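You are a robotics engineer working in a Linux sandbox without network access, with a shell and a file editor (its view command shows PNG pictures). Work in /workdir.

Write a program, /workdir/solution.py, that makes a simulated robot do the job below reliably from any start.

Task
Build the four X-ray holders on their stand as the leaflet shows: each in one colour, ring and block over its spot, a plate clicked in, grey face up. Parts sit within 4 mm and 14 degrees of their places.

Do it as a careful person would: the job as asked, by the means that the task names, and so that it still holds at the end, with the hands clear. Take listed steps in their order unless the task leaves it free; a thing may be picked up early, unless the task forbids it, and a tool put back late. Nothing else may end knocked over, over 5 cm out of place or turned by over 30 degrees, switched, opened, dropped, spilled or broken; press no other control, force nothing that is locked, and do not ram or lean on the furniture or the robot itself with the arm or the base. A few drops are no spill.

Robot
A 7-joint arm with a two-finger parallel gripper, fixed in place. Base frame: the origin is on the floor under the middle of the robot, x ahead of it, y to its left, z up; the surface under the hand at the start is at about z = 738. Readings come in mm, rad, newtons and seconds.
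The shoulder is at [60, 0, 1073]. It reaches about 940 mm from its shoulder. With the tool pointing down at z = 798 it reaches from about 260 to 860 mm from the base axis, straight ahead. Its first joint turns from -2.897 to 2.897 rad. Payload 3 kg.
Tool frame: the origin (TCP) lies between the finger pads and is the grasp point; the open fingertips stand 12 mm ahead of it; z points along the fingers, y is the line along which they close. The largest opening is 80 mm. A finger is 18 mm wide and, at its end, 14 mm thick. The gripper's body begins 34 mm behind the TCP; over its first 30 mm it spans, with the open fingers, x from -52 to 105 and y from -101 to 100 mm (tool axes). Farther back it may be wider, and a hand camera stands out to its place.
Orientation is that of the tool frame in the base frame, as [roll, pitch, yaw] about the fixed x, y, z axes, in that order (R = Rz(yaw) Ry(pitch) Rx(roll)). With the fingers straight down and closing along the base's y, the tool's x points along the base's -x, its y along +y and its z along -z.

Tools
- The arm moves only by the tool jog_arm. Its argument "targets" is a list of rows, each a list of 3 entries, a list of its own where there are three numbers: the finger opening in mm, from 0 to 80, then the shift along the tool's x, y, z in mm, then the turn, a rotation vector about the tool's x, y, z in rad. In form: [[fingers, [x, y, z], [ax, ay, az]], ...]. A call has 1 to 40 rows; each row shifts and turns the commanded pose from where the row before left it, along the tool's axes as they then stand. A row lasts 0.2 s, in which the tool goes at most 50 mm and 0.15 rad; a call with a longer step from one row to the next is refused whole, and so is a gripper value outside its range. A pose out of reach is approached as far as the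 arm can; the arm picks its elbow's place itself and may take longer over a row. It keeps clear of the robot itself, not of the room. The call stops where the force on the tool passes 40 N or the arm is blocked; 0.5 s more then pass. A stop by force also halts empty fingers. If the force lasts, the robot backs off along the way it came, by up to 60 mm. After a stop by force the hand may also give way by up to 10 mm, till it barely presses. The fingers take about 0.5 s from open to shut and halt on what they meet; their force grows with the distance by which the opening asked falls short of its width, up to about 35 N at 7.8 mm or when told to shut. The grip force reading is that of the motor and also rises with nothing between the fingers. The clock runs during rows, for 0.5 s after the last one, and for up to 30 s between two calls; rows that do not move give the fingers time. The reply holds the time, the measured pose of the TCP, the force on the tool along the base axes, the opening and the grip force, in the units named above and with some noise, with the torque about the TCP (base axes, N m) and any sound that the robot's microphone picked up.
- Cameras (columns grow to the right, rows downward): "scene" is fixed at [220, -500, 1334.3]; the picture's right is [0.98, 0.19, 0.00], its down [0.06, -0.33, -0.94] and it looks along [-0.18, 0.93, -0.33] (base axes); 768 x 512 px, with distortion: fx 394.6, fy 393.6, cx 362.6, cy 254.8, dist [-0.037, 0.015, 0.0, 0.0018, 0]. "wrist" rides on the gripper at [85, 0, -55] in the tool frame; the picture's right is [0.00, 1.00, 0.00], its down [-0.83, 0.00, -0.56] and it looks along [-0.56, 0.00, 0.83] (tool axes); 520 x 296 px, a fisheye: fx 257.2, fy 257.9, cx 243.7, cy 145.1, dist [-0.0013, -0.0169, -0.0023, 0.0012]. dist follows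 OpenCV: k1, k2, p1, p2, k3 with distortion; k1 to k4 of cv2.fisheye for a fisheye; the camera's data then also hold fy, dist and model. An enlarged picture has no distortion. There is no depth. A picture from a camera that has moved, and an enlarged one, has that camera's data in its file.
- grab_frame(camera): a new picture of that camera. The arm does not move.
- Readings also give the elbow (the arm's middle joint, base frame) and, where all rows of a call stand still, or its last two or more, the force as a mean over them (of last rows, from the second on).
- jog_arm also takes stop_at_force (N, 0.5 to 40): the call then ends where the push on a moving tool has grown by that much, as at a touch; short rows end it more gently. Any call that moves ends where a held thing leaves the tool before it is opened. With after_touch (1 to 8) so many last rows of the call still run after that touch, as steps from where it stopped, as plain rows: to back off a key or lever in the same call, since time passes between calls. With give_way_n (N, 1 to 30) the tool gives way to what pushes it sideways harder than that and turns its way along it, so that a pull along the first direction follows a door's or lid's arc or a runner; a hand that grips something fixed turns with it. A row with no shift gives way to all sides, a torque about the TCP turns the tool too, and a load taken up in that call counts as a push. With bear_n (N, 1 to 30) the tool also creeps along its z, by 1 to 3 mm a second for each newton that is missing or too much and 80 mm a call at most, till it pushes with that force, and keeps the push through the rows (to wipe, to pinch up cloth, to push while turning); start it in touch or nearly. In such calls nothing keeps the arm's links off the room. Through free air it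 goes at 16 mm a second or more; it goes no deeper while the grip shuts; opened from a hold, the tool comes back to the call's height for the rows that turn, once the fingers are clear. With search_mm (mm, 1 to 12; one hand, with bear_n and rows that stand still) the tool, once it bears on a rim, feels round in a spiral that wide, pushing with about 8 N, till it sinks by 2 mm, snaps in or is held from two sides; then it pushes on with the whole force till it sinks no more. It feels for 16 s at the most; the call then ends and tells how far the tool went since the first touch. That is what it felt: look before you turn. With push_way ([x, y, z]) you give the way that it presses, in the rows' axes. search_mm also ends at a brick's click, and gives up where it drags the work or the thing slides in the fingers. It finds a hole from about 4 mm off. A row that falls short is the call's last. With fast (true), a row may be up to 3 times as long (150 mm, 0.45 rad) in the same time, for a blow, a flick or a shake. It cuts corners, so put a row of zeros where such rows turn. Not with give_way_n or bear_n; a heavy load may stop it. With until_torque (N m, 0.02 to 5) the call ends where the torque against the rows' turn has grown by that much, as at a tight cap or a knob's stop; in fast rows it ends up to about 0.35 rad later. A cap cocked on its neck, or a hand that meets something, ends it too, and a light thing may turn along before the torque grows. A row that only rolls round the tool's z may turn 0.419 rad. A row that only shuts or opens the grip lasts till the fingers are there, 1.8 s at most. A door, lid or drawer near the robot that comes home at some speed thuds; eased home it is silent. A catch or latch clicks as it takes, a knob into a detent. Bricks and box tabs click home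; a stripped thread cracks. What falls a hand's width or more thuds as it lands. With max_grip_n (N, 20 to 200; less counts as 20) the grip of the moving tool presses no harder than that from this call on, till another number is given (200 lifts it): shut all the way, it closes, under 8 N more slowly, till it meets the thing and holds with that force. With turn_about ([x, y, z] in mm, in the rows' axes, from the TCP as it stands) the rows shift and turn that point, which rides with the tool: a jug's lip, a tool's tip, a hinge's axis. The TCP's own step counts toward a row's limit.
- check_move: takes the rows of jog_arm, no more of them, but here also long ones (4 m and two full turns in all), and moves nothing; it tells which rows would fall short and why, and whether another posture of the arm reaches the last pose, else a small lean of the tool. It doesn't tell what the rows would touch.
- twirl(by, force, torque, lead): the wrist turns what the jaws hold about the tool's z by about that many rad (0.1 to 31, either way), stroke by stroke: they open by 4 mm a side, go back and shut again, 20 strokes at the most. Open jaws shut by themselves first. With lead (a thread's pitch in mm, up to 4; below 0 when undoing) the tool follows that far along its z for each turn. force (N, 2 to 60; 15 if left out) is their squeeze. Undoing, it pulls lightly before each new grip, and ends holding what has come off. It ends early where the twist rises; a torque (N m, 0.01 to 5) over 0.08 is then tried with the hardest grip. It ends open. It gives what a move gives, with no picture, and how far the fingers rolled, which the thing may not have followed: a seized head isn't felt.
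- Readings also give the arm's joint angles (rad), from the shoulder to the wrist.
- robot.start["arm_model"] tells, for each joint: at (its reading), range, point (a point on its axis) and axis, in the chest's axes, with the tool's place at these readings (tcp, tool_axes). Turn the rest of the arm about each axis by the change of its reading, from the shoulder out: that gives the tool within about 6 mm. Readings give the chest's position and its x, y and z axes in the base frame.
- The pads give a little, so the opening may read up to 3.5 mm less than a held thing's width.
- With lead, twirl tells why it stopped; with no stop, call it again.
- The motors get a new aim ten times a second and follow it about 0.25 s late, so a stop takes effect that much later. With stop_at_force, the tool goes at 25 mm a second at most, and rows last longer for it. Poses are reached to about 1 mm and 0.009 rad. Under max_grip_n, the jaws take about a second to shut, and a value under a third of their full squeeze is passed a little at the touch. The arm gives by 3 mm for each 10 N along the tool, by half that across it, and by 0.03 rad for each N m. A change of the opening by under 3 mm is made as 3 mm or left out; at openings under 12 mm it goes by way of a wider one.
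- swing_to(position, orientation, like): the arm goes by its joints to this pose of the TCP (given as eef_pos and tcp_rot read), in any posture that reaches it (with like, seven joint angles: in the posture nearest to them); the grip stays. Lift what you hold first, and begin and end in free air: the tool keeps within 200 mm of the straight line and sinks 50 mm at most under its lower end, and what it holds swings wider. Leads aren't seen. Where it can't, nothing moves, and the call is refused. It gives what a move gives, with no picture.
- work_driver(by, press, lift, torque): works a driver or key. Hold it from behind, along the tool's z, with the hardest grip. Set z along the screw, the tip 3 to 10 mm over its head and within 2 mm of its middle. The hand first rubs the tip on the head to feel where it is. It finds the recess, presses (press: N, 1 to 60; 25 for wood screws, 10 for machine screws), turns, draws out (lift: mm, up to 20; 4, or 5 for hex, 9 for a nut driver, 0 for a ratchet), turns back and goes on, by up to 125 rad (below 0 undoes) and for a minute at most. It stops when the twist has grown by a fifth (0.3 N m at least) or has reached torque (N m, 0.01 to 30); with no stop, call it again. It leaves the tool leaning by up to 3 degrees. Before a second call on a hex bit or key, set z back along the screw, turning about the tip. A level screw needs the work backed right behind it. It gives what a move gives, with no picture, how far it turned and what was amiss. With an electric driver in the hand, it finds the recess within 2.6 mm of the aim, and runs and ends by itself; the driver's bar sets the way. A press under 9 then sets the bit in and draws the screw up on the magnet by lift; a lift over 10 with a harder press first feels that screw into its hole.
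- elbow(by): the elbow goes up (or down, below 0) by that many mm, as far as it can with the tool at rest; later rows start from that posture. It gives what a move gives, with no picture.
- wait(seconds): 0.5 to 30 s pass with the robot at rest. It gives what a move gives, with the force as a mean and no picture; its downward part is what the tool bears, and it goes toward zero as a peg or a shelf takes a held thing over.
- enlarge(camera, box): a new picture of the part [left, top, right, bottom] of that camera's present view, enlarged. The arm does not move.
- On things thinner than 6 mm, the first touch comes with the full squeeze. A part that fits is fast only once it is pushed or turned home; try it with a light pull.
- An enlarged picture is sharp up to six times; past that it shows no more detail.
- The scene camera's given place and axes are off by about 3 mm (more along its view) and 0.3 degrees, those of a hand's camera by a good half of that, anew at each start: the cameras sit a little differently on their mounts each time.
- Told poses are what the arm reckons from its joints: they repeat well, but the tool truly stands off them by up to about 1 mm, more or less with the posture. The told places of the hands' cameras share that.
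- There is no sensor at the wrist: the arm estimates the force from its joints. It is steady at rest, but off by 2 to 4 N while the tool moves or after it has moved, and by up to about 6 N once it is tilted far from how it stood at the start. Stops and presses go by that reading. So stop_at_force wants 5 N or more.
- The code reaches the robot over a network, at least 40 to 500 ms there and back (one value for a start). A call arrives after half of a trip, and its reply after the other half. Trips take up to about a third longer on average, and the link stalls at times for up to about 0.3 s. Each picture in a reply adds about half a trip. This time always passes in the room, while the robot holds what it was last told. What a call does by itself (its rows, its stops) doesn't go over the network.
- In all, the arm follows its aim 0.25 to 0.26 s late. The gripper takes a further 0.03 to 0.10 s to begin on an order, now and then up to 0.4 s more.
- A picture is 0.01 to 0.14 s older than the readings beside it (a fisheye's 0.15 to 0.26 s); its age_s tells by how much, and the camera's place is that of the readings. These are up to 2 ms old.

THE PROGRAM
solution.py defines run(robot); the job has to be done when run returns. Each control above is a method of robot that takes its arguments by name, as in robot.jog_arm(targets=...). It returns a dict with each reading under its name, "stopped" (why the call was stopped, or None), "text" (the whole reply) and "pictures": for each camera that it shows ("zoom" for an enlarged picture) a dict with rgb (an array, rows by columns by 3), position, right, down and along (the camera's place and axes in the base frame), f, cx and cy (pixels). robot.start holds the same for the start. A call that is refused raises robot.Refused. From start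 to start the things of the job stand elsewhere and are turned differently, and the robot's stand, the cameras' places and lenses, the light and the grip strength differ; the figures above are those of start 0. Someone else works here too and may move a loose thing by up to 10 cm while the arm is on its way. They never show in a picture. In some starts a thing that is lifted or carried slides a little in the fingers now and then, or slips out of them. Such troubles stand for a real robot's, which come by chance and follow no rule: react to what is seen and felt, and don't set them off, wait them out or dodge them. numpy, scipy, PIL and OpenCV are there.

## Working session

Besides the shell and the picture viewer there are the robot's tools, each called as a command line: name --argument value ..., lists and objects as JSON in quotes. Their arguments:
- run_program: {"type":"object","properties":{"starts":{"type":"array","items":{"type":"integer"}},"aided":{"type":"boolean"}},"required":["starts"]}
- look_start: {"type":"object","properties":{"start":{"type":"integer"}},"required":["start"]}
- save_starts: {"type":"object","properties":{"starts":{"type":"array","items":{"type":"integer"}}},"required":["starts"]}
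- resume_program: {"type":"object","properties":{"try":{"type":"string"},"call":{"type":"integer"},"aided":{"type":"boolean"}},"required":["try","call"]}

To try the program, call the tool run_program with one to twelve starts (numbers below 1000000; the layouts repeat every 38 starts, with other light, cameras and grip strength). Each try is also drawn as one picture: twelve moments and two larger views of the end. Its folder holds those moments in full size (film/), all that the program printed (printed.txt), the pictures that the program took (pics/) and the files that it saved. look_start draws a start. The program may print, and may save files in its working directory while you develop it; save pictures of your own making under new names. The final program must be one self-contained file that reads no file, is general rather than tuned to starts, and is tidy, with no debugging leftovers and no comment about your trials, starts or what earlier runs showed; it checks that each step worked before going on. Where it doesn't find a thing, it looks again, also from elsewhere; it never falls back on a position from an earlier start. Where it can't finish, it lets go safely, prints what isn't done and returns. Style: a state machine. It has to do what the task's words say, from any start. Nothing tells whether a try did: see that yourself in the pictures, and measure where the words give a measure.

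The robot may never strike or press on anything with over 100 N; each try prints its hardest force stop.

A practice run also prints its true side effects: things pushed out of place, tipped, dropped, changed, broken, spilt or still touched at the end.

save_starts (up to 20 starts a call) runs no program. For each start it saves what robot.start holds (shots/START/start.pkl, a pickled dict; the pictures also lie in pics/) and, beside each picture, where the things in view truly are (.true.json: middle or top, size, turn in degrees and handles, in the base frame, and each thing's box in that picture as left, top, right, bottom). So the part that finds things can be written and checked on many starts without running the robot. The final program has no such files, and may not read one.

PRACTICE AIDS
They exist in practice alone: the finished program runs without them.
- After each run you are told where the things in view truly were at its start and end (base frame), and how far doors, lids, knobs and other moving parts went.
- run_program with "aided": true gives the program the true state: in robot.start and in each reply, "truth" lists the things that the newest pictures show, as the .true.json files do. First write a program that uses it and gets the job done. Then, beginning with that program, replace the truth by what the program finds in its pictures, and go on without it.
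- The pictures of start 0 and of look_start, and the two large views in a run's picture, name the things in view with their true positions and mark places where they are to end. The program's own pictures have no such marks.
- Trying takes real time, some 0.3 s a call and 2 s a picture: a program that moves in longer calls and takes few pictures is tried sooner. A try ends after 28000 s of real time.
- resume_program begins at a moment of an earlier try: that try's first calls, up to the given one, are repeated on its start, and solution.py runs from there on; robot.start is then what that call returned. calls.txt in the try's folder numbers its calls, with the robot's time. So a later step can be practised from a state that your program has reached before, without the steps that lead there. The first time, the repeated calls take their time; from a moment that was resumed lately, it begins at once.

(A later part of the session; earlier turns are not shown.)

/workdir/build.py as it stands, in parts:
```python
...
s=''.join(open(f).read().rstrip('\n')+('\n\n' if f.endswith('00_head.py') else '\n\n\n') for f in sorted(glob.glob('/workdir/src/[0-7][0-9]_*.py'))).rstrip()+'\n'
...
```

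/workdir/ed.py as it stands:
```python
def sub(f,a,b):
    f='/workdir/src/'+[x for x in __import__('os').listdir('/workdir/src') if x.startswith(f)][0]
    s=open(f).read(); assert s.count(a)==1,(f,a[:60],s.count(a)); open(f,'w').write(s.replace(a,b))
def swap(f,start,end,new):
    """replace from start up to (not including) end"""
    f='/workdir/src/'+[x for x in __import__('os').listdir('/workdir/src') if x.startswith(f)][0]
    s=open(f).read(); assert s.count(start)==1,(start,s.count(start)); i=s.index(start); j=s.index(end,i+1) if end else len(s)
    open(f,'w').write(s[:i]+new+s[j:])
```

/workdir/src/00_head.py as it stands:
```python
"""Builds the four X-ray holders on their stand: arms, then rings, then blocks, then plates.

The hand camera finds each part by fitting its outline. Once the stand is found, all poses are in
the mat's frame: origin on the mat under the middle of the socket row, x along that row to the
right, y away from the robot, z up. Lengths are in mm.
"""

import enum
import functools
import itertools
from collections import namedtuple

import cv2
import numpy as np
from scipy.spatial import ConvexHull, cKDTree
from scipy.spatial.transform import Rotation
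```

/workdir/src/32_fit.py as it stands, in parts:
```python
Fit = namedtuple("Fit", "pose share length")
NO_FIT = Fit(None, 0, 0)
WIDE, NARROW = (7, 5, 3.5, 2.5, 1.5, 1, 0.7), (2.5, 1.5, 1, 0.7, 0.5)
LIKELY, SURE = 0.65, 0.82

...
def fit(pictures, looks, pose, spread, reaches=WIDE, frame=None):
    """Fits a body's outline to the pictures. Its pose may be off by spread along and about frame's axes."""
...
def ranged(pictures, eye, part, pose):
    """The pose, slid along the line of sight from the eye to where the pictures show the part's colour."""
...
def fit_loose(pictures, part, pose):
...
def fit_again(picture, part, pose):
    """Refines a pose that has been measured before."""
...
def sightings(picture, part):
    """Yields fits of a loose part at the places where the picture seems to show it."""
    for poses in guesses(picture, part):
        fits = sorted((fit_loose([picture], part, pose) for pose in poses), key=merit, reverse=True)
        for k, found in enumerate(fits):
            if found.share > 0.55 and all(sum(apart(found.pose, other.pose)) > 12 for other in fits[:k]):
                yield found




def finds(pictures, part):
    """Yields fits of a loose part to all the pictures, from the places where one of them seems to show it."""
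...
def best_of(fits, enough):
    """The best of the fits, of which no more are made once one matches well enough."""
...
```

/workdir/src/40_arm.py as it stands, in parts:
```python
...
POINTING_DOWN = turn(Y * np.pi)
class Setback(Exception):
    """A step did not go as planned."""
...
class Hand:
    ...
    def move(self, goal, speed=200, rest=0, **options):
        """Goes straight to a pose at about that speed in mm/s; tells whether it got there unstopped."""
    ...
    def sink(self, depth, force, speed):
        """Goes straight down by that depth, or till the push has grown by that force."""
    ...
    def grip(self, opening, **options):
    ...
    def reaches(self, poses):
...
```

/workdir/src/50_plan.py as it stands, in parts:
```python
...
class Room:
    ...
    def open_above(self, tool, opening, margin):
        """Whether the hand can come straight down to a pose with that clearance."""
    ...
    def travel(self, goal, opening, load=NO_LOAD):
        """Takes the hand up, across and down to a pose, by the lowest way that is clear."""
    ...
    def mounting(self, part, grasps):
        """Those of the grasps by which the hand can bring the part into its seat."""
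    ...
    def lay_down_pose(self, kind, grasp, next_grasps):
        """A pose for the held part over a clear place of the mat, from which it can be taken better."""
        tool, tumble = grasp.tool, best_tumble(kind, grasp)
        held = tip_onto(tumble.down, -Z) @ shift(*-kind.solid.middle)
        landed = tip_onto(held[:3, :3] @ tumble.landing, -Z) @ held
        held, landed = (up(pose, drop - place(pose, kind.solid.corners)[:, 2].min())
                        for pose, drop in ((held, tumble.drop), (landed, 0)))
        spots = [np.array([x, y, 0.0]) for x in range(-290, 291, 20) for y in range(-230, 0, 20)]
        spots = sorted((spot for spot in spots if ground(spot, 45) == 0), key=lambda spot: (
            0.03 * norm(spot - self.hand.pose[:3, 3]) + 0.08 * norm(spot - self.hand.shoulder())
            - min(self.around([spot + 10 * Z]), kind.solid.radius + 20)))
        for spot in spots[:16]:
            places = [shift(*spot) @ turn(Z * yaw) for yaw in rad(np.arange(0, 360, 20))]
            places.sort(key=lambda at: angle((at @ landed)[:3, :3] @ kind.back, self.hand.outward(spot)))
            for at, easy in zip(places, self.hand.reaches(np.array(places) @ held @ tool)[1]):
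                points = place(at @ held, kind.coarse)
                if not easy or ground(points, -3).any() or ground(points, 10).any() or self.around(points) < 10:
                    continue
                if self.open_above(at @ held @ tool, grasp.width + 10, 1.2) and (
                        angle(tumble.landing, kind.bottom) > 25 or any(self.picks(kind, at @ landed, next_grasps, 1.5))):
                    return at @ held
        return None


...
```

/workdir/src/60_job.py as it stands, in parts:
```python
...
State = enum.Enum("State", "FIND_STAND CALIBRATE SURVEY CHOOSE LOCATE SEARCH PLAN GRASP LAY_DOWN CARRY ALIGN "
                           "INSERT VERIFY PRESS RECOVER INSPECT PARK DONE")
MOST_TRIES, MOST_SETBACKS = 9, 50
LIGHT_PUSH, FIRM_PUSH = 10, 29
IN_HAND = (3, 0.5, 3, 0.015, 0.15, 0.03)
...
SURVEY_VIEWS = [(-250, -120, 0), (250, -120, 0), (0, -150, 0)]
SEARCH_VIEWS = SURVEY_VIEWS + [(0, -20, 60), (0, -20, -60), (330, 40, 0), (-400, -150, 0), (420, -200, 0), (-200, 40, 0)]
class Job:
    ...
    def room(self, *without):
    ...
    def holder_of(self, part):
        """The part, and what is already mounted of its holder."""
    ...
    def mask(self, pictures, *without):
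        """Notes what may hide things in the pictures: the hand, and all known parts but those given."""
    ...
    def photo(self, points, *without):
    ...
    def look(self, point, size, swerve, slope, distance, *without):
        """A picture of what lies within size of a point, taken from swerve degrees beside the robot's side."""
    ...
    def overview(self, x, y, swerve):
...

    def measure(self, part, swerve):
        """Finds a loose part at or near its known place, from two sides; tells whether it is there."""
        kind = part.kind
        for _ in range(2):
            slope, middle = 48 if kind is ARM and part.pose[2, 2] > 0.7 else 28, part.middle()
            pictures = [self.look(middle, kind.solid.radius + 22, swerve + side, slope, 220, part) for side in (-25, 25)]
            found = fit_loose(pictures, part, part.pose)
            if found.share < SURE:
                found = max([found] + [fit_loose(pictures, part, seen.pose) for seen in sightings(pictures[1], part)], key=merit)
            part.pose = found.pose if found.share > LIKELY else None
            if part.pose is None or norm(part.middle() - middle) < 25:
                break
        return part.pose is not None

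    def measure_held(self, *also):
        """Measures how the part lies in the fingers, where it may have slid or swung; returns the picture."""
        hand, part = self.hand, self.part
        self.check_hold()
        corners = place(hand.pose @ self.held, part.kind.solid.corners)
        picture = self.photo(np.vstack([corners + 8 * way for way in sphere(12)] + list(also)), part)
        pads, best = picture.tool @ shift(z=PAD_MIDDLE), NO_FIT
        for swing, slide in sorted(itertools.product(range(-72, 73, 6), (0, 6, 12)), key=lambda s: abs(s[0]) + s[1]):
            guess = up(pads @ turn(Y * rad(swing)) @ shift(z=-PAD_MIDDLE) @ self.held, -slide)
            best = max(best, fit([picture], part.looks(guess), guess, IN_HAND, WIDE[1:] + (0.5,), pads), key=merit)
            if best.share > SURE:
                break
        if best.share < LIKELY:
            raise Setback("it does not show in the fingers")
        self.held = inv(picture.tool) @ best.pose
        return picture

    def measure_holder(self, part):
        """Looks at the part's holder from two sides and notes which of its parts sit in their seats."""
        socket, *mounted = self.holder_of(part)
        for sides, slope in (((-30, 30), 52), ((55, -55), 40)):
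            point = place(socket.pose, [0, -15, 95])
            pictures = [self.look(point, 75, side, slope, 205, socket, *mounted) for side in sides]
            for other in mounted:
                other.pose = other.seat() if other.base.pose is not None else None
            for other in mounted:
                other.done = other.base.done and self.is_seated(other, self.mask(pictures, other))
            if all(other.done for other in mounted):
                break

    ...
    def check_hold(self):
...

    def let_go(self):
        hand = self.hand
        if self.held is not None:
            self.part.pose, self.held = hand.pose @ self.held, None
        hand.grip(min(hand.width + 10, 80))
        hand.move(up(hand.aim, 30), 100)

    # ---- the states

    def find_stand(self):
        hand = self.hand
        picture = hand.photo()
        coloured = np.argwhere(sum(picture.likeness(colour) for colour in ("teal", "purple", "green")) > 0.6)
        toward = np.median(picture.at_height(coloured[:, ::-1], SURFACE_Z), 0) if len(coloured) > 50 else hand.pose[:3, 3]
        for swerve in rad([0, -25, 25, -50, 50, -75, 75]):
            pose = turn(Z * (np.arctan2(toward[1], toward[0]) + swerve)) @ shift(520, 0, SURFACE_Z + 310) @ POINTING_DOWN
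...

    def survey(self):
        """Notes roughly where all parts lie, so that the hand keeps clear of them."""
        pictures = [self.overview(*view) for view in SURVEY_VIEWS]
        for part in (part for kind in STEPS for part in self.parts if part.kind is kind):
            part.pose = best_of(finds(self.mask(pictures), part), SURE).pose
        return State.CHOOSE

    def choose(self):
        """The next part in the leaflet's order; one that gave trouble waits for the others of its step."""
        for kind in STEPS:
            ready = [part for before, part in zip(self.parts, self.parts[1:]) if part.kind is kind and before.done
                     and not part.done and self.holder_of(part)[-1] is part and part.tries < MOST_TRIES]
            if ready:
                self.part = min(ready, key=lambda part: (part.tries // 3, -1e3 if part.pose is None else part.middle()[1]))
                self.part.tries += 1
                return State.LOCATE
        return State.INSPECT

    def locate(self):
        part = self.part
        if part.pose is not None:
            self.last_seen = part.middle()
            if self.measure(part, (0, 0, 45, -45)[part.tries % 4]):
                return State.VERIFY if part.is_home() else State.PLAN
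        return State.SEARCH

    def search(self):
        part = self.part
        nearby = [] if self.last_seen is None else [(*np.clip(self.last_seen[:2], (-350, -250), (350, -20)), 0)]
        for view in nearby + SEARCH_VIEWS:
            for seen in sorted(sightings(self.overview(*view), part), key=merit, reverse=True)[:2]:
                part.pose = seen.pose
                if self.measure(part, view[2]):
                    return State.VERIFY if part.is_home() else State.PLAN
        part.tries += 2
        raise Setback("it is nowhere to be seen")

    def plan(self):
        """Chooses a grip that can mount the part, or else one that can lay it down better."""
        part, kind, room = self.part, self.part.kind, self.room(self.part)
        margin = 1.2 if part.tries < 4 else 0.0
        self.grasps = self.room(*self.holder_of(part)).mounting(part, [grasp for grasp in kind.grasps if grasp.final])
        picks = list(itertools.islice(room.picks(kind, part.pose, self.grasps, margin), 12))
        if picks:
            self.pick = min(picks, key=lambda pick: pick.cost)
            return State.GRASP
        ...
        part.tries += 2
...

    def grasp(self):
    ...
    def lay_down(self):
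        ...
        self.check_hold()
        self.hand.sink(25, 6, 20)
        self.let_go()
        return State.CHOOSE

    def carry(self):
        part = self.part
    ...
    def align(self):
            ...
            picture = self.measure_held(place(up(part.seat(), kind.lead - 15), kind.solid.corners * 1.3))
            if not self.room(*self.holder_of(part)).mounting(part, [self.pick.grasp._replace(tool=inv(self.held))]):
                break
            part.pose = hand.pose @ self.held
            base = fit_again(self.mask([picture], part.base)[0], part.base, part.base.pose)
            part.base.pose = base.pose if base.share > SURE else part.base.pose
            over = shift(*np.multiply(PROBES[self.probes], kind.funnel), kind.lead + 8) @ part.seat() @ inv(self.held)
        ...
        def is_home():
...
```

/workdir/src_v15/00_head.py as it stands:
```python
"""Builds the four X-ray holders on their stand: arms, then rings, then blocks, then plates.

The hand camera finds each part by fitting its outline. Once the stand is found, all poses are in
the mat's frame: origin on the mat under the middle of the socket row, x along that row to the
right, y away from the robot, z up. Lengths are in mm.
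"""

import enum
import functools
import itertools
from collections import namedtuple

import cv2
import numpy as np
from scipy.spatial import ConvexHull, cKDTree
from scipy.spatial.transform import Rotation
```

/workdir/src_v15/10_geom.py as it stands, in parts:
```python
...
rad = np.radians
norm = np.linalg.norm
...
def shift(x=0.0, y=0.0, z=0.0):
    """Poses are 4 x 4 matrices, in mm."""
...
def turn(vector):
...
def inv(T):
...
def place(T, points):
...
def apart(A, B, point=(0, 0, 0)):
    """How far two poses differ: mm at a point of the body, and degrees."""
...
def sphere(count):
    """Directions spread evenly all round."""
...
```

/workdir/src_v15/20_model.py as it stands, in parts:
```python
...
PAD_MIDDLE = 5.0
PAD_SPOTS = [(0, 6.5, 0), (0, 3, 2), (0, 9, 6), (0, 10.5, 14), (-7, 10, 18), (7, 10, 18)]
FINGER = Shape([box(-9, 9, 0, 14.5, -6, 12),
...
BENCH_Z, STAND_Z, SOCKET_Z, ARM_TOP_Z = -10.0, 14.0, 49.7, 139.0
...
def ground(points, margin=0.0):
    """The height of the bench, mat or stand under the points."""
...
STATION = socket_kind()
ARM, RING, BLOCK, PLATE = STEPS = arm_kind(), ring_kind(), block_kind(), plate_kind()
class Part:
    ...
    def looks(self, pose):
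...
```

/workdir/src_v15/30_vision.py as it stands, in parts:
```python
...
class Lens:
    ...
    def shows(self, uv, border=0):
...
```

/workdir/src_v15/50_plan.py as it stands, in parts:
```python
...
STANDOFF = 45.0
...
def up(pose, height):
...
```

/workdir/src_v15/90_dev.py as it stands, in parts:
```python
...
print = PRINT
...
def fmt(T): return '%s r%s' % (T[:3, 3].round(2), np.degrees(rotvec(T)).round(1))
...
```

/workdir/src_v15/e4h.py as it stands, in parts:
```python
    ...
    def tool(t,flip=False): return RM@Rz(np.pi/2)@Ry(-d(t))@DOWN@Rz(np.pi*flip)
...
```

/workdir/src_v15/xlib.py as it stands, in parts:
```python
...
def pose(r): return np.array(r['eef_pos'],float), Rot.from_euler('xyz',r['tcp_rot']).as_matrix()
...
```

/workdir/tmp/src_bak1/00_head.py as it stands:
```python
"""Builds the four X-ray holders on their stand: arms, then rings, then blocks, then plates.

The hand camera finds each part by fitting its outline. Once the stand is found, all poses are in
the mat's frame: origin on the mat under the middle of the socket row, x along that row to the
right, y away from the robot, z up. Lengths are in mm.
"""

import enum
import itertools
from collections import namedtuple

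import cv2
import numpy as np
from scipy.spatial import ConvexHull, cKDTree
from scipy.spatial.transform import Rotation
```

View /workdir/tmp/a.png

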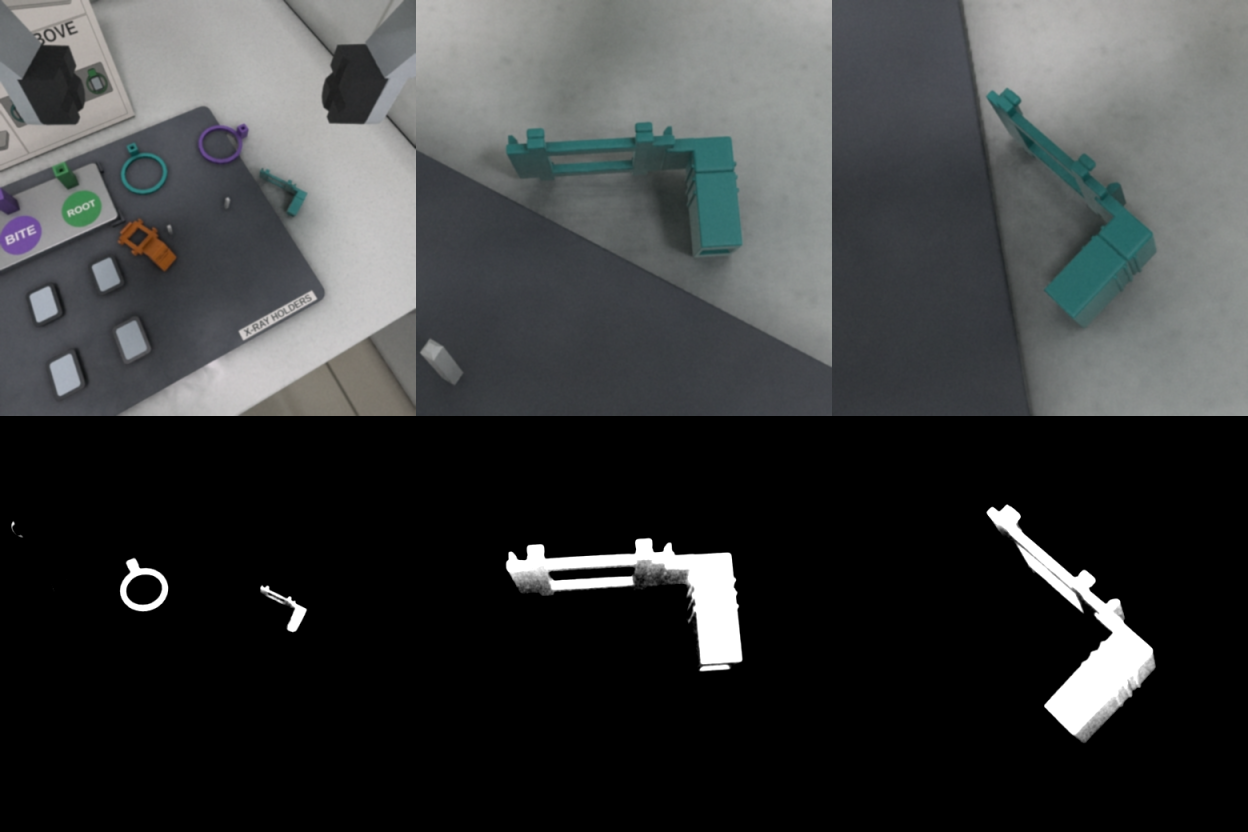

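```bash
cd /workdir && python3 - <<'E'
from ed import *
sub('32','NO_FIT = Fit(None, 0, 0)','NO_FIT = Fit(None, 0, np.inf)')
sub('32','LIKELY, SURE = 0.65, 0.82','POSSIBLE, LIKELY, SURE = 0.5, 0.62, 0.85')
sub('32','found.share > 0.55 and','found.share > POSSIBLE and')
swap('60','    def measure(self, part, swerve):','    def measure_holder(','''    def measure(self, part, swerve):
        """Finds a loose part at or near its known place, from two sides; tells whether it is there."""
        kind = part.kind
        for _ in range(2):
            slope, middle = 48 if kind is ARM and part.pose[2, 2] > 0.7 else 28, part.middle()
            pictures = [self.look(middle, kind.solid.radius + 22, swerve + side, slope, 220, part) for side in (-25, 25)]
            found = best_of(itertools.chain([fit_loose(pictures, part, part.pose)], finds(pictures[::-1], part)), 0.9)
            part.pose = found.pose if found.share > LIKELY else None
            if part.pose is None or norm(part.middle() - middle) < 25:
                break
        return part.pose is not None

    def seek(self, part, views):
        """Looks for a loose part from one place after another; tells whether it was found."""
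        for view in views:
            pictures = [self.overview(*view)]
            for seen in sorted(sightings(pictures[0], part), key=merit, reverse=True)[:2]:
                if ground(seen.pose[:3, 3], 90) == STAND_Z:
                    pictures[1:] = pictures[1:] or [self.overview(*view[:2], view[2] + 50)]
                part.pose = ranged(pictures, pictures[0].eye, part, seen.pose)
                if self.measure(part, view[2]):
                    return True
        return False

    def measure_held(self, *also):
        """Measures how the part lies in the fingers, where it may have slid or swung; returns the picture if it shows."""
        hand, part = self.hand, self.part
        self.check_hold()
        corners = place(hand.pose @ self.held, part.kind.solid.corners)
        picture = self.photo(np.vstack([corners + 8 * way for way in sphere(12)] + list(also)), part)
        pads = picture.tool @ shift(z=PAD_MIDDLE)
        slips = sorted(itertools.product(range(-72, 73, 6), (0, 6, 12)), key=lambda slip: abs(slip[0]) + slip[1])
        poses = [up(pads @ turn(Y * rad(swing)) @ shift(z=-PAD_MIDDLE) @ self.held, -slide) for swing, slide in slips]
        found = best_of((fit([picture], part.looks(pose), pose, IN_HAND, WIDE[1:] + (0.5,), pads) for pose in poses), SURE)
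        if found.share < LIKELY:
            return None
        self.held = inv(picture.tool) @ found.pose
        return picture

''')
swap('60','    def let_go(self):','    # ---- the states','''    def let_go(self, way):
        """Opens the fingers a little and draws them off by that shift."""
        hand = self.hand
        if self.held is not None:
            self.part.pose, self.held = hand.pose @ self.held, None
        hand.grip(min(hand.width + 10, 80))
        hand.move(shift(*way) @ hand.aim, 100)

''')
swap('60','    def survey(self):','    def plan(self):','''    def survey(self):
        """Notes where all parts lie, so that the hand keeps clear of them."""
        pictures = [self.overview(*view) for view in SURVEY_VIEWS]
        unsure = []
        for part in (part for kind in STEPS for part in self.parts if part.kind is kind):
            found = best_of(finds(self.mask(pictures), part), 0.8)
            part.pose = found.pose
            unsure += [part] if found.share < 0.75 or part.kind in (RING, BLOCK) else []
        for part in sorted(unsure, key=lambda part: np.inf if part.pose is None else part.middle()[0]):
            if part.pose is None or not self.measure(part, 0):
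                self.seek(part, SEARCH_VIEWS)
        return State.CHOOSE

    def choose(self):
        """The next part in the leaflet's order. A lost one is sought first; one that gave trouble waits its turn."""
        for kind in STEPS:
            ready = [part for before, part in zip(self.parts, self.parts[1:]) if part.kind is kind and before.done
                     and not part.done and self.holder_of(part)[-1] is part and part.tries < MOST_TRIES]
            if ready:
                self.part = min(ready, key=lambda part: (-1, 0) if part.pose is None else (part.tries // 4, part.middle()[1]))
                self.part.tries += 1
                return State.LOCATE
        return State.INSPECT

    def locate(self):
        part = self.part
        if part.pose is not None:
            self.last_seen = part.middle()
            if self.measure(part, (0, 0, 45, -45)[part.tries % 4]):
                return State.VERIFY if part.is_home() else State.PLAN
        return State.SEARCH

    def search(self):
        part = self.part
        nearby = [] if self.last_seen is None else [(*np.clip(self.last_seen[:2], (-350, -250), (350, -20)), 0)]
        if self.seek(part, nearby + SEARCH_VIEWS):
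            return State.VERIFY if part.is_home() else State.PLAN
        part.tries += 4
        raise Setback("it is nowhere to be seen")

''')
sub('60','''        self.hand.sink(25, 6, 20)
        self.let_go()
        return State.CHOOSE''','''        self.hand.sink(25, 6, 20)
        self.let_go(-STANDOFF * self.hand.aim[:3, 2])
        if self.pick.grasp.final and part.kind is not ARM:
            self.measure_holder(part.base)
        return State.CHOOSE''')
sub('60','''            if not self.room(*self.holder_of(part)).mounting(part, [self.pick.grasp._replace(tool=inv(self.held))]):
                break
            part.pose = hand.pose @ self.held
            base = fit_again(self.mask([picture], part.base)[0], part.base, part.base.pose)
''','''            grasp = self.pick.grasp._replace(tool=inv(self.held))
            if picture is None or not self.room(*self.holder_of(part)).mounting(part, [grasp]):
                break
            part.pose = hand.pose @ self.held
            base = fit_again(self.mask([picture], part.base)[0], part.base, part.base.pose)
            if base.share < 0.35 and base.length > 30:
                break
''')
sub('60','''            self.let_go()
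            return State.VERIFY''','''            self.let_go(30 * Z)
            return State.VERIFY''')
sub('60','''        self.let_go()
        return State.CHOOSE if''','''        self.let_go(-30 * hand.aim[:3, 2])
        return State.CHOOSE if''')
sub('60','MOST_TRIES, MOST_SETBACKS = 9, 50','MOST_TRIES, MOST_SETBACKS = 14, 60')
sub('20','(-7, 10, 18), (7, 10, 18)]','(-7, 10, 18), (7, 10, 18), (-8, 11, 24), (8, 11, 24)]')
sub('50','''                if self.open_above(at @ held @ tool, grasp.width + 10, 1.2) and (''','''                if all(self.open_above(at @ held @ tool @ shift(z=-back), grasp.width + 10, 1.2) for back in (0, 20, STANDOFF)) and (''')
E
cat > drops.py <<'E'
def script(j):
    """Drops parts from the hand and lets the state machine get them back into a mounting grip."""
    rng=np.random.default_rng(SEED); hand=j.hand
    def drive(part,state):
        trail=[]
        while state is not State.CARRY:
            if state is State.CHOOSE:
                part.tries+=1; state=State.LOCATE
                if part.tries>8: return False,trail
            if state is State.PLAN: trail.append('(%.0f,%.0f,%.0f) d%s'%(*part.middle(),(-part.pose[2,:3]).round(1)))
            try: state=getattr(j,state.name.lower())()
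            except Setback as s: trail.append('%s!%s'%(state.name,s)); state=State.RECOVER
        return True,trail
    for kind,colour,count,lean in TRIALS:
        part=j.part=[p for p in j.parts if p.kind.name==kind and p.colour==colour][0]
        if not part.base.done:
            socket=[p for p in j.parts if p.kind is STATION and p.colour==colour][0]; part.base=socket
        part.tries=0; ok,trail=drive(part,State.CHOOSE); print(part,'start',ok,trail)
        for k in range(count):
            if not ok: break
            n=hand.robot.n; shown=j.measure_held()
            if shown is None or sum(apart(np.eye(4),j.pick.grasp.tool@j.held))>5: print('   in hand',shown is not None,fmt(j.pick.grasp.tool@j.held))
            for _ in range(200):
                p=np.r_[AT(part,rng),rng.uniform(110,170)+(100 if kind=='arm' else 0)]
                T=shift(*p)@turn(Z*rng.uniform(0,6.3))@turn(X*rad(rng.uniform(*lean)))@turn(Z*rng.uniform(0,6.3))@POINTING_DOWN
                if hand.reaches(T)[1][0] and j.room(part).open_above(T,80,15): break
            try: j.room(part).travel(T,0,place(j.held,part.kind.coarse)); hand.grip(hand.width+14); hand.grip(0)
            except Setback: pass
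            part.tries=0; ok,trail=drive(part,State.RECOVER); print('  #%d'%n,ok,trail)
        if ok: j.pick=j.pick._replace(grasp=j.pick.grasp._replace(final=False)); j.lay_down(); j.measure(part,0)
E
cat > mk.sh <<'E'
#!/bin/bash
# mk.sh RUN:CALL SEED TRIALS [AT]
( cat drops.py; echo "SEED=$2; TRIALS=$3"; echo "AT=lambda part,rng: ${4:-np.clip(part.middle()[:2],(-270,-190),(270,-60))+rng.normal(0,15,2)}" ) > tmp/s.py
python3 build.py resume=$1 script=tmp/s.py
E
chmod +x mk.sh; python3 build.py "stop=name=='LOCATE'"
```

```text
1650 lines
```

run_program --starts '[1]' --aided true

```text
start 1: the program ran to its end; ended at 127 s after 74 calls; force stops 0; side effects: none; picture: runs/021_start1/film.png
truly, at the start (base frame, mm): teal collared arm middle [571.0, 393.0, 816.0], turned -57.0 degrees; teal aiming ring middle [806.0, 238.0, 762.0], turned -57.0 degrees; teal holder block middle [760.0, 127.0, 760.0], turned 9.0 degrees; orange collared arm middle [508.0, 353.0, 816.0], turned -57.0 degrees; orange aiming ring middle [512.0, 643.0, 762.0], turned -46.0 degrees; orange holder block middle [533.0, 178.0, 759.0], turned 178.0 degrees; purple collared arm middle [536.0, 448.0, 816.0], turned -57.0 degrees; purple aiming ring middle [902.0, 97.0, 752.0], turned 180.0 degrees; purple holder block middle [488.0, 506.0, 760.0], turned -99.0 degrees; green collared arm middle [472.0, 408.0, 816.0], turned -57.0 degrees; green aiming ring middle [582.0, 588.0, 762.0], turned -57.0 degrees; green holder block middle [430.0, 589.0, 760.0], turned -179.0 degrees; sleeved plate middle [619.0, 317.0, 764.0], turned -57.0 degrees; sleeved plate middle [552.0, 274.0, 764.0], turned -57.0 degrees; sleeved plate middle [660.0, 254.0, 764.0],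 turned -57.0 degrees; sleeved plate middle [592.0, 211.0, 764.0], turned -57.0 degrees
truly, at the end (base frame, mm): teal collared arm middle [571.0, 393.0, 816.0], turned -57.0 degrees; teal aiming ring middle [806.0, 238.0, 762.0], turned -57.0 degrees; teal holder block middle [760.0, 127.0, 760.0], turned 9.0 degrees; orange collared arm middle [508.0, 353.0, 816.0], turned -57.0 degrees; orange aiming ring middle [512.0, 643.0, 762.0], turned -46.0 degrees; orange holder block middle [533.0, 178.0, 759.0], turned 178.0 degrees; purple collared arm middle [536.0, 448.0, 816.0], turned -57.0 degrees; purple aiming ring middle [902.0, 97.0, 752.0], turned 180.0 degrees; purple holder block middle [488.0, 506.0, 760.0], turned -99.0 degrees; green collared arm middle [472.0, 408.0, 816.0], turned -57.0 degrees; green aiming ring middle [582.0, 588.0, 762.0], turned -57.0 degrees; green holder block middle [430.0, 589.0, 760.0], turned -179.0 degrees; sleeved plate middle [619.0, 317.0, 764.0], turned -57.0 degrees; sleeved plate middle [552.0, 274.0, 764.0], turned -57.0 degrees; sleeved plate middle [660.0, 254.0, 764.0], turned -57.0 degrees; sleeved plate middle [592.0, 211.0, 764.0], turned -57.0 degrees
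STOPPED by dev
```

```bash
cd /workdir; ./mk.sh 021:74 1 "[('block','orange',4,(0,30)),('block','green',4,(0,30))]"
```

```text
resume 74 CHOOSE
1684 lines
```

resume_program --try "021_start1" --call 74 --aided true

```text
start 1: the program ran to its end; ended at 605 s after 282 calls; force stops 0; side effects: none; picture: runs/022_start1/film.png
truly, at the start (base frame, mm): teal collared arm middle [571.0, 393.0, 816.0], turned -57.0 degrees; teal aiming ring middle [806.0, 238.0, 762.0], turned -57.0 degrees; teal holder block middle [760.0, 127.0, 760.0], turned 9.0 degrees; orange collared arm middle [508.0, 353.0, 816.0], turned -57.0 degrees; orange aiming ring middle [512.0, 643.0, 762.0], turned -46.0 degrees; orange holder block middle [533.0, 178.0, 759.0], turned 178.0 degrees; purple collared arm middle [536.0, 448.0, 816.0], turned -57.0 degrees; purple aiming ring middle [902.0, 97.0, 752.0], turned 180.0 degrees; purple holder block middle [488.0, 506.0, 760.0], turned -99.0 degrees; green collared arm middle [472.0, 408.0, 816.0], turned -57.0 degrees; green aiming ring middle [582.0, 588.0, 762.0], turned -57.0 degrees; green holder block middle [430.0, 589.0, 760.0], turned -179.0 degrees; sleeved plate middle [619.0, 317.0, 764.0], turned -57.0 degrees; sleeved plate middle [552.0, 274.0, 764.0], turned -57.0 degrees; sleeved plate middle [660.0, 254.0, 764.0], turned -57.0 degrees; sleeved plate middle [592.0, 211.0, 764.0], turned -57.0 degrees
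truly, at the end (base frame, mm): teal collared arm middle [571.0, 393.0, 816.0], turned -57.0 degrees; teal aiming ring middle [806.0, 238.0, 762.0], turned -57.0 degrees; teal holder block middle [760.0, 127.0, 760.0], turned 9.0 degrees; orange collared arm middle [508.0, 353.0, 816.0], turned -57.0 degrees; orange aiming ring middle [512.0, 643.0, 762.0], turned -46.0 degrees; orange holder block middle [635.0, 123.0, 775.0], turned -177.0 degrees; purple collared arm middle [536.0, 448.0, 816.0], turned -57.0 degrees; purple aiming ring middle [902.0, 97.0, 752.0], turned 180.0 degrees; purple holder block middle [488.0, 506.0, 760.0], turned -99.0 degrees; green collared arm middle [472.0, 408.0, 816.0], turned -57.0 degrees; green aiming ring middle [582.0, 588.0, 762.0], turned -57.0 degrees; green holder block middle [449.0, 572.0, 775.0], turned -68.0 degrees; sleeved plate middle [619.0, 317.0, 764.0], turned -57.0 degrees; sleeved plate middle [552.0, 274.0, 764.0], turned -57.0 degrees; sleeved plate middle [660.0, 254.0, 764.0], turned -57.0 degrees; sleeved plate middle [592.0, 211.0, 764.0], turned -57.0 degrees
the orange holder's block start True ['(110,-281,5) d[ 1.   0.  -0.3]', '(199,-228,6) d[ 0.  -0.5 -0.9]']
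  #108 False ['(257,-177,21) d[0.9 0.3 0. ]', '(212,-225,22) d[ 0.9  0.3 -0. ]', 'PLAN!there is no room to grip it', '(212,-225,22) d[0.9 0.3 0. ]', 'PLAN!there is no room to grip it', '(212,-225,21) d[0.9 0.3 0. ]', 'PLAN!there is no room to grip it']
the green holder's block start True ['(-292,-146,6) d[ 0.  -0.5 -0.9]', 'LAY_DOWN!the arm stopped on its way', '(-278,-197,6) d[-0.  -0.5 -0.9]', 'GRASP!the arm stopped on its way', '(-275,-194,6) d[ 0.  -0.5 -0.9]']
  #216 True ['(-251,-137,15) d[ 1.  -0.  -0.3]', 'GRASP!the arm stopped on its way', '(-260,-156,21) d[ 0.9  0.3 -0. ]', '(-241,-219,22) d[ 0.9  0.3 -0. ]', '(-240,-221,22) d[ 0.9  0.3 -0. ]', '(-256,-238,7) d[ 0.  -0.5 -0.9]']
  #318 False ['(-267,-139,22) d[-0.9  0.3 -0. ]', 'PLAN!there is no room to grip it', '(-267,-138,21) d[-0.9  0.3 -0. ]', 'PLAN!there is no room to grip it', '(-267,-138,21) d[-0.9  0.3 -0. ]', 'PLAN!there is no room to grip it']
```

```bash
cd /workdir; cat runs/022*/printed.txt
```

```text
the orange holder's block start True ['(110,-281,5) d[ 1.   0.  -0.3]', '(199,-228,6) d[ 0.  -0.5 -0.9]']
  #108 False ['(257,-177,21) d[0.9 0.3 0. ]', '(212,-225,22) d[ 0.9  0.3 -0. ]', 'PLAN!there is no room to grip it', '(212,-225,22) d[0.9 0.3 0. ]', 'PLAN!there is no room to grip it', '(212,-225,21) d[0.9 0.3 0. ]', 'PLAN!there is no room to grip it']
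the green holder's block start True ['(-292,-146,6) d[ 0.  -0.5 -0.9]', 'LAY_DOWN!the arm stopped on its way', '(-278,-197,6) d[-0.  -0.5 -0.9]', 'GRASP!the arm stopped on its way', '(-275,-194,6) d[ 0.  -0.5 -0.9]']
  #216 True ['(-251,-137,15) d[ 1.  -0.  -0.3]', 'GRASP!the arm stopped on its way', '(-260,-156,21) d[ 0.9  0.3 -0. ]', '(-241,-219,22) d[ 0.9  0.3 -0. ]', '(-240,-221,22) d[ 0.9  0.3 -0. ]', '(-256,-238,7) d[ 0.  -0.5 -0.9]']
  #318 False ['(-267,-139,22) d[-0.9  0.3 -0. ]', 'PLAN!there is no room to grip it', '(-267,-138,21) d[-0.9  0.3 -0. ]', 'PLAN!there is no room to grip it', '(-267,-138,21) d[-0.9  0.3 -0. ]', 'PLAN!there is no room to grip it']
```

```bash
cd /workdir && grep -v "^LOCATE\|TRUTH\|^RECOVER" runs/022*/detail.txt | cut -c1-170 | head -110
```

```text
    fit orange block pics [1, 2] x1 share 0.98 n513 [ 142.82 -281.37   -0.4 ] r[  78.5   41.3 -103.7]
PLAN the orange holder's block calls 81-81 t137 cpu 1.4
    pick cost 40.7 opening 26 tilt 14 pad [-8.   0.   8.8] dir [ 0.87  0.   -0.5 ] tumble True
GRASP the orange holder's block calls 81-87 t149 cpu 0.1
    fit orange block pics [3] x1 share 0.96 n269 [ 142.82 -281.43   -0.4 ] r[  78.5   41.3 -103.7]
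LAY_DOWN the orange holder's block calls 87-95 t162 cpu 0.3
    fit orange block pics [4] x1 share 0.96 n253 [ 142.91 -281.1    34.59] r[  77.9   41.4 -103.8]
    fit orange block pics [5, 6] x1 share 0.19 n537 [ 211.53 -199.21    8.43] r[ 20.6   1.7 -14.3]
    fit orange block pics [6] x8 share 0.93 n274 [ 205.25 -195.34    2.41] r[ 29.   -2.8 -11.5]
    fit orange block pics [6, 5] x1 share 0.96 n539 [ 205.4  -195.59    2.91] r[ 29.2  -2.5 -11.4]
PLAN the orange holder's block calls 102-102 t171 cpu 0.2
    pick cost 5.4 opening 36 tilt 29 pad [ 0.   1.  24.5] dir [ 0.  0. -1.] tumble False
GRASP the orange holder's block calls 102-108 t184 cpu 0.1
    fit orange block pics [7] x1 share 0.99 n246 [ 205.65 -195.89    2.66] r[ 29.2  -2.5 -11.3]
!! the orange holder's block start True ['(110,-281,5) d[ 1.   0.  -0.3]', '(199,-228,6) d[ 0.  -0.5 -0.9]']
    #113 jog_arm t191.1 at [ 204.  -177.6  118.7] F[ 0.9 -2.8 -0.3] w35.7  ['heard: thud']
SEARCH the orange holder's block calls 116-128 t214 cpu 1.5
    fit orange block pics [9] x8 share 0.97 n244 [ 229.58 -160.82   11.53] r[-33.9  82.7   3.8]
    fit orange block pics [11, 12] x1 share 0.99 n474 [ 229.08 -161.32   11.63] r[-34.2  83.3   4.5]
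PLAN the orange holder's block calls 128-128 t214 cpu 0.4
    pick cost 54.6 opening 26 tilt 26 pad [-8.3  0.   8.1] dir [ 0.95  0.   -0.31] tumble True
GRASP the orange holder's block calls 128-134 t226 cpu 0.2
    fit orange block pics [13] x1 share 0.98 n254 [ 228.7  -161.02   11.93] r[-34.2  83.2   4.5]
LAY_DOWN the orange holder's block calls 134-142 t240 cpu 0.4
    fit orange block pics [14] x1 share 0.98 n245 [ 228.82 -161.34   46.82] r[-34.3  83.3   4.7]
    fit orange block pics [15, 16] x1 share 0.17 n488 [ 215.38 -195.08   10.1 ] r[ 17.1  25.3 -22.7]
    fit orange block pics [16] x8 share 1.00 n241 [ 207.5  -192.8    11.22] r[  8.1  91.9 -38.1]
    fit orange block pics [16, 15] x1 share 1.00 n442 [ 207.99 -193.36   12.55] r[  7.7  91.9 -38.3]
PLAN the orange holder's block calls 149-149 t249 cpu 0.7
    pick cost 54.6 opening 26 tilt 26 pad [-8.3  0.   8.1] dir [ 0.95  0.   -0.31] tumble True
    fit orange block pics [17, 18] x1 share 0.98 n429 [ 208.22 -193.69   12.72] r[  7.9  92.  -38.3]
PLAN the orange holder's block calls 157-157 t262 cpu 0.7
    pick cost 54.6 opening 26 tilt 26 pad [-8.3  0.   8.1] dir [ 0.95  0.   -0.31] tumble True
    fit orange block pics [19, 20] x1 share 0.99 n430 [ 208.22 -193.2    11.89] r[  8.   92.  -38.2]
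PLAN the orange holder's block calls 165-165 t274 cpu 0.7
    pick cost 54.6 opening 26 tilt 26 pad [-8.3  0.   8.1] dir [ 0.95  0.   -0.31] tumble True
!!   #108 False ['(257,-177,21) d[0.9 0.3 0. ]', '(212,-225,22) d[ 0.9  0.3 -0. ]', 'PLAN!there is no room to grip it', '(212,-225,22) d[0.9 0.3 0. ]', 'PLAN!there is no 
    fit green block pics [21, 22] x1 share 1.00 n526 [-263.85 -163.37    2.91] r[  17.2  -30.7 -119. ]
PLAN the green holder's block calls 173-173 t286 cpu 0.5
    pick cost 1.5 opening 36 tilt 1 pad [ 0.   2.8 24. ] dir [ 0.   -0.5  -0.87] tumble True
GRASP the green holder's block calls 173-179 t296 cpu 0.1
    fit green block pics [23] x1 share 1.00 n221 [-263.64 -163.21    2.86] r[  17.2  -30.7 -118.9]
    #182 swing_to t301.0 at [-264.2 -189.9   56.8] F[ 1.1 -0.6 -0.4] w0.0 the held thing left the tool; the commanded pose is now the measured one ['stopped: the held thi
LAY_DOWN the green holder's block calls 179-182 t301 cpu 0.2
    fit green block pics [24] x1 share 0.96 n53 [-263.56 -163.22   37.28] r[  17.5  -31.4 -119. ]
SEARCH the green holder's block calls 184-193 t318 cpu 1.4
    fit green block pics [25] x8 share 0.91 n272 [-254.06 -173.84    2.66] r[ 26.9 -11.5 -44.4]
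    fit green block pics [26, 27] x1 share 0.95 n538 [-254.15 -173.55    2.5 ] r[ 26.9 -11.4 -44.4]
PLAN the green holder's block calls 193-193 t318 cpu 0.2
    pick cost 6.1 opening 36 tilt 34 pad [ 0.   0.6 24.5] dir [ 0.    0.1  -0.99] tumble False
    #199 jog_arm t331.7 at [-263.3 -183.3   61.8] F[-0.  -1.2 -0.4] w0.0 stopped in row 4: the held thing left the tool; the commanded pose is now the measured one ['stop
GRASP the green holder's block calls 193-199 t332 cpu 0.1
    fit green block pics [28] x1 share 0.99 n252 [-254.26 -174.32    2.04] r[ 27.  -11.4 -44.5]
SEARCH the green holder's block calls 201-210 t349 cpu 1.4
    fit green block pics [29] x8 share 0.91 n274 [-251.7  -171.3     2.18] r[ 27.  -10.6 -44.8]
    fit green block pics [30, 31] x1 share 0.96 n537 [-251.42 -171.36    2.22] r[ 27.1 -11.5 -45.2]
PLAN the green holder's block calls 210-210 t349 cpu 0.3
    pick cost 6.1 opening 36 tilt 35 pad [ 0.   0.6 24.5] dir [ 0.    0.1  -0.99] tumble False
GRASP the green holder's block calls 210-216 t362 cpu 0.1
    fit green block pics [32] x1 share 1.00 n252 [-251.29 -172.08    1.97] r[ 27.2 -11.5 -45.2]
!! the green holder's block start True ['(-292,-146,6) d[ 0.  -0.5 -0.9]', 'LAY_DOWN!the arm stopped on its way', '(-278,-197,6) d[-0.  -0.5 -0.9]', 'GRASP!the arm stoppe
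SEARCH the green holder's block calls 224-233 t390 cpu 1.3
    fit green block pics [34] x3 share 0.60 n255 [-277.73 -156.06   10.17] r[-58.   56.5  78.5]
    fit green block pics [35, 36] x1 share 0.96 n447 [-277.92 -156.15   10.11] r[-58.7  57.   77.7]
PLAN the green holder's block calls 233-233 t390 cpu 0.4
    pick cost 41.5 opening 26 tilt 14 pad [-8.   0.   8.8] dir [ 0.87  0.   -0.5 ] tumble True
    #239 jog_arm t402.9 at [-278.  -149.8   59.7] F[ 0.4 -1.6 -1.9] w0.0 stopped in row 4: the held thing left the tool; the commanded pose is now the measured one ['stop
GRASP the green holder's block calls 233-239 t403 cpu 0.2
    fit green block pics [37] x1 share 1.00 n258 [-278.07 -156.47   10.65] r[-58.6  56.9  77.6]
SEARCH the green holder's block calls 241-250 t421 cpu 1.4
    fit green block pics [38] x7 share 0.94 n238 [-287.28 -172.4    11.37] r[-73.8  57.6  50. ]
    fit green block pics [39, 40] x1 share 0.99 n487 [-287.11 -172.8    12.04] r[-74.1  57.6  50.5]
PLAN the green holder's block calls 250-250 t421 cpu 0.4
    pick cost 58.6 opening 26 tilt 20 pad [-8.5  0.  16.4] dir [ 0.99  0.   -0.1 ] tumble True
GRASP the green holder's block calls 250-256 t434 cpu 0.1
    fit green block pics [41] x1 share 0.97 n258 [-288.   -172.93   11.84] r[-74.2  57.7  50.6]
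LAY_DOWN the green holder's block calls 256-263 t446 cpu 0.2
    fit green block pics [42] x1 share 0.92 n228 [-287.54 -173.45   46.47] r[-74.3  57.4  50.7]
    fit green block pics [43, 44] x1 share 0.15 n489 [-263.06 -202.89    8.94] r[ 0.7 26.7 16. ]
    fit green block pics [44] x8 share 0.98 n224 [-268.58 -201.91   11.31] r[-32.7  84.    3. ]
    fit green block pics [44, 43] x1 share 0.98 n470 [-268.54 -202.54   12.35] r[-32.7  83.7   2.7]
PLAN the green holder's block calls 270-270 t457 cpu 0.3
    pick cost 72.1 opening 26 tilt 20 pad [-11.    0.   16.6] dir [ 0.99  0.   -0.1 ] tumble True
GRASP the green holder's block calls 270-276 t470 cpu 0.1
    fit green block pics [45] x1 share 0.98 n258 [-268.68 -202.32   11.97] r[-32.8  83.8   2.8]
LAY_DOWN the green holder's block calls 276-284 t483 cpu 0.3
    fit green block pics [46] x1 share 0.98 n230 [-269.02 -203.21   46.34] r[-32.8  83.8   2.9]
    fit green block pics [47, 48] x1 share 0.20 n482 [-259.53 -203.88    5.22] r[ 2.6 23.  17.1]
    fit green block pics [48] x8 share 0.99 n195 [-265.72 -200.07   10.77] r[-26.5  85.8  -3.5]
    fit green block pics [48, 47] x1 share 0.97 n410 [-264.93 -201.06   12.77] r[-26.7  85.9  -3.8]
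PLAN the green holder's block calls 290-290 t491 cpu 0.4
    pick cost 52.7 opening 26 tilt 35 pad [-8.   0.   8.8] dir [ 0.87  0.   -0.5 ] tumble True
GRASP the green holder's block calls 290-296 t505 cpu 0.1
    fit green block pics [49] x1 share 0.92 n234 [-264.91 -200.91   12.71] r[-26.7  85.9  -3.7]
LAY_DOWN the green holder's block calls 296-304 t519 cpu 0.8
    fit green block pics [50] x1 share 0.92 n119 [-264.68 -201.56   46.43] r[-26.7  85.8  -3.8]
    fit green block pics [51, 52] x1 share 0.14 n503 [-274.14 -217.3     8.89] r[ 2.2 35.2 46.8]
    fit green block pics [52] x8 share 1.00 n265 [-281.9  -216.38    3.3 ] r[28.2 12.1 49.6]
    fit green block pics [52, 51] x1 share 0.97 n525 [-282.22 -217.4     3.2 ] r[26.7 13.5 50.1]
PLAN the green holder's block calls 312-312 t531 cpu 0.3
    pick cost 4.9 opening 36 tilt 29 pad [ 0.   1.  24.5] dir [ 0.  0. -1.] tumble False
GRASP the green holder's block calls 312-318 t543 cpu 0.2
    fit green block pics [53] x1 share 0.98 n246 [-281.73 -217.39    2.88] r[26.7 13.5 50.2]
!!   #216 True ['(-251,-137,15) d[ 1.  -0.  -0.3]', 'GRASP!the arm stopped on its way', '(-260,-156,21) d[ 0.9  0.3 -0. ]', '(-241,-219,22) d[ 0.9  0.3 -0. ]', '(-240,-22
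    #323 jog_arm t552.6 at [-267.2 -191.8  128. ] F[ 1.  -2.1 -1.3] w35.4  ['heard: thud']
SEARCH the green holder's block calls 326-338 t578 cpu 1.2
    fit green block pics [55] x6 share 0.76 n276 [-244.63 -161.79   12.76] r[-84.7 -49.7 -61.6]
    fit green block pics [57, 58] x1 share 0.96 n509 [-244.82 -161.8    12.68] r[-83.3 -48.3 -62.6]
PLAN the green holder's block calls 338-338 t578 cpu 0.5
    pick cost 4.9 opening 36 tilt 29 pad [ 0.   1.  24.5] dir [ 0.  0. -1.] tumble False
```

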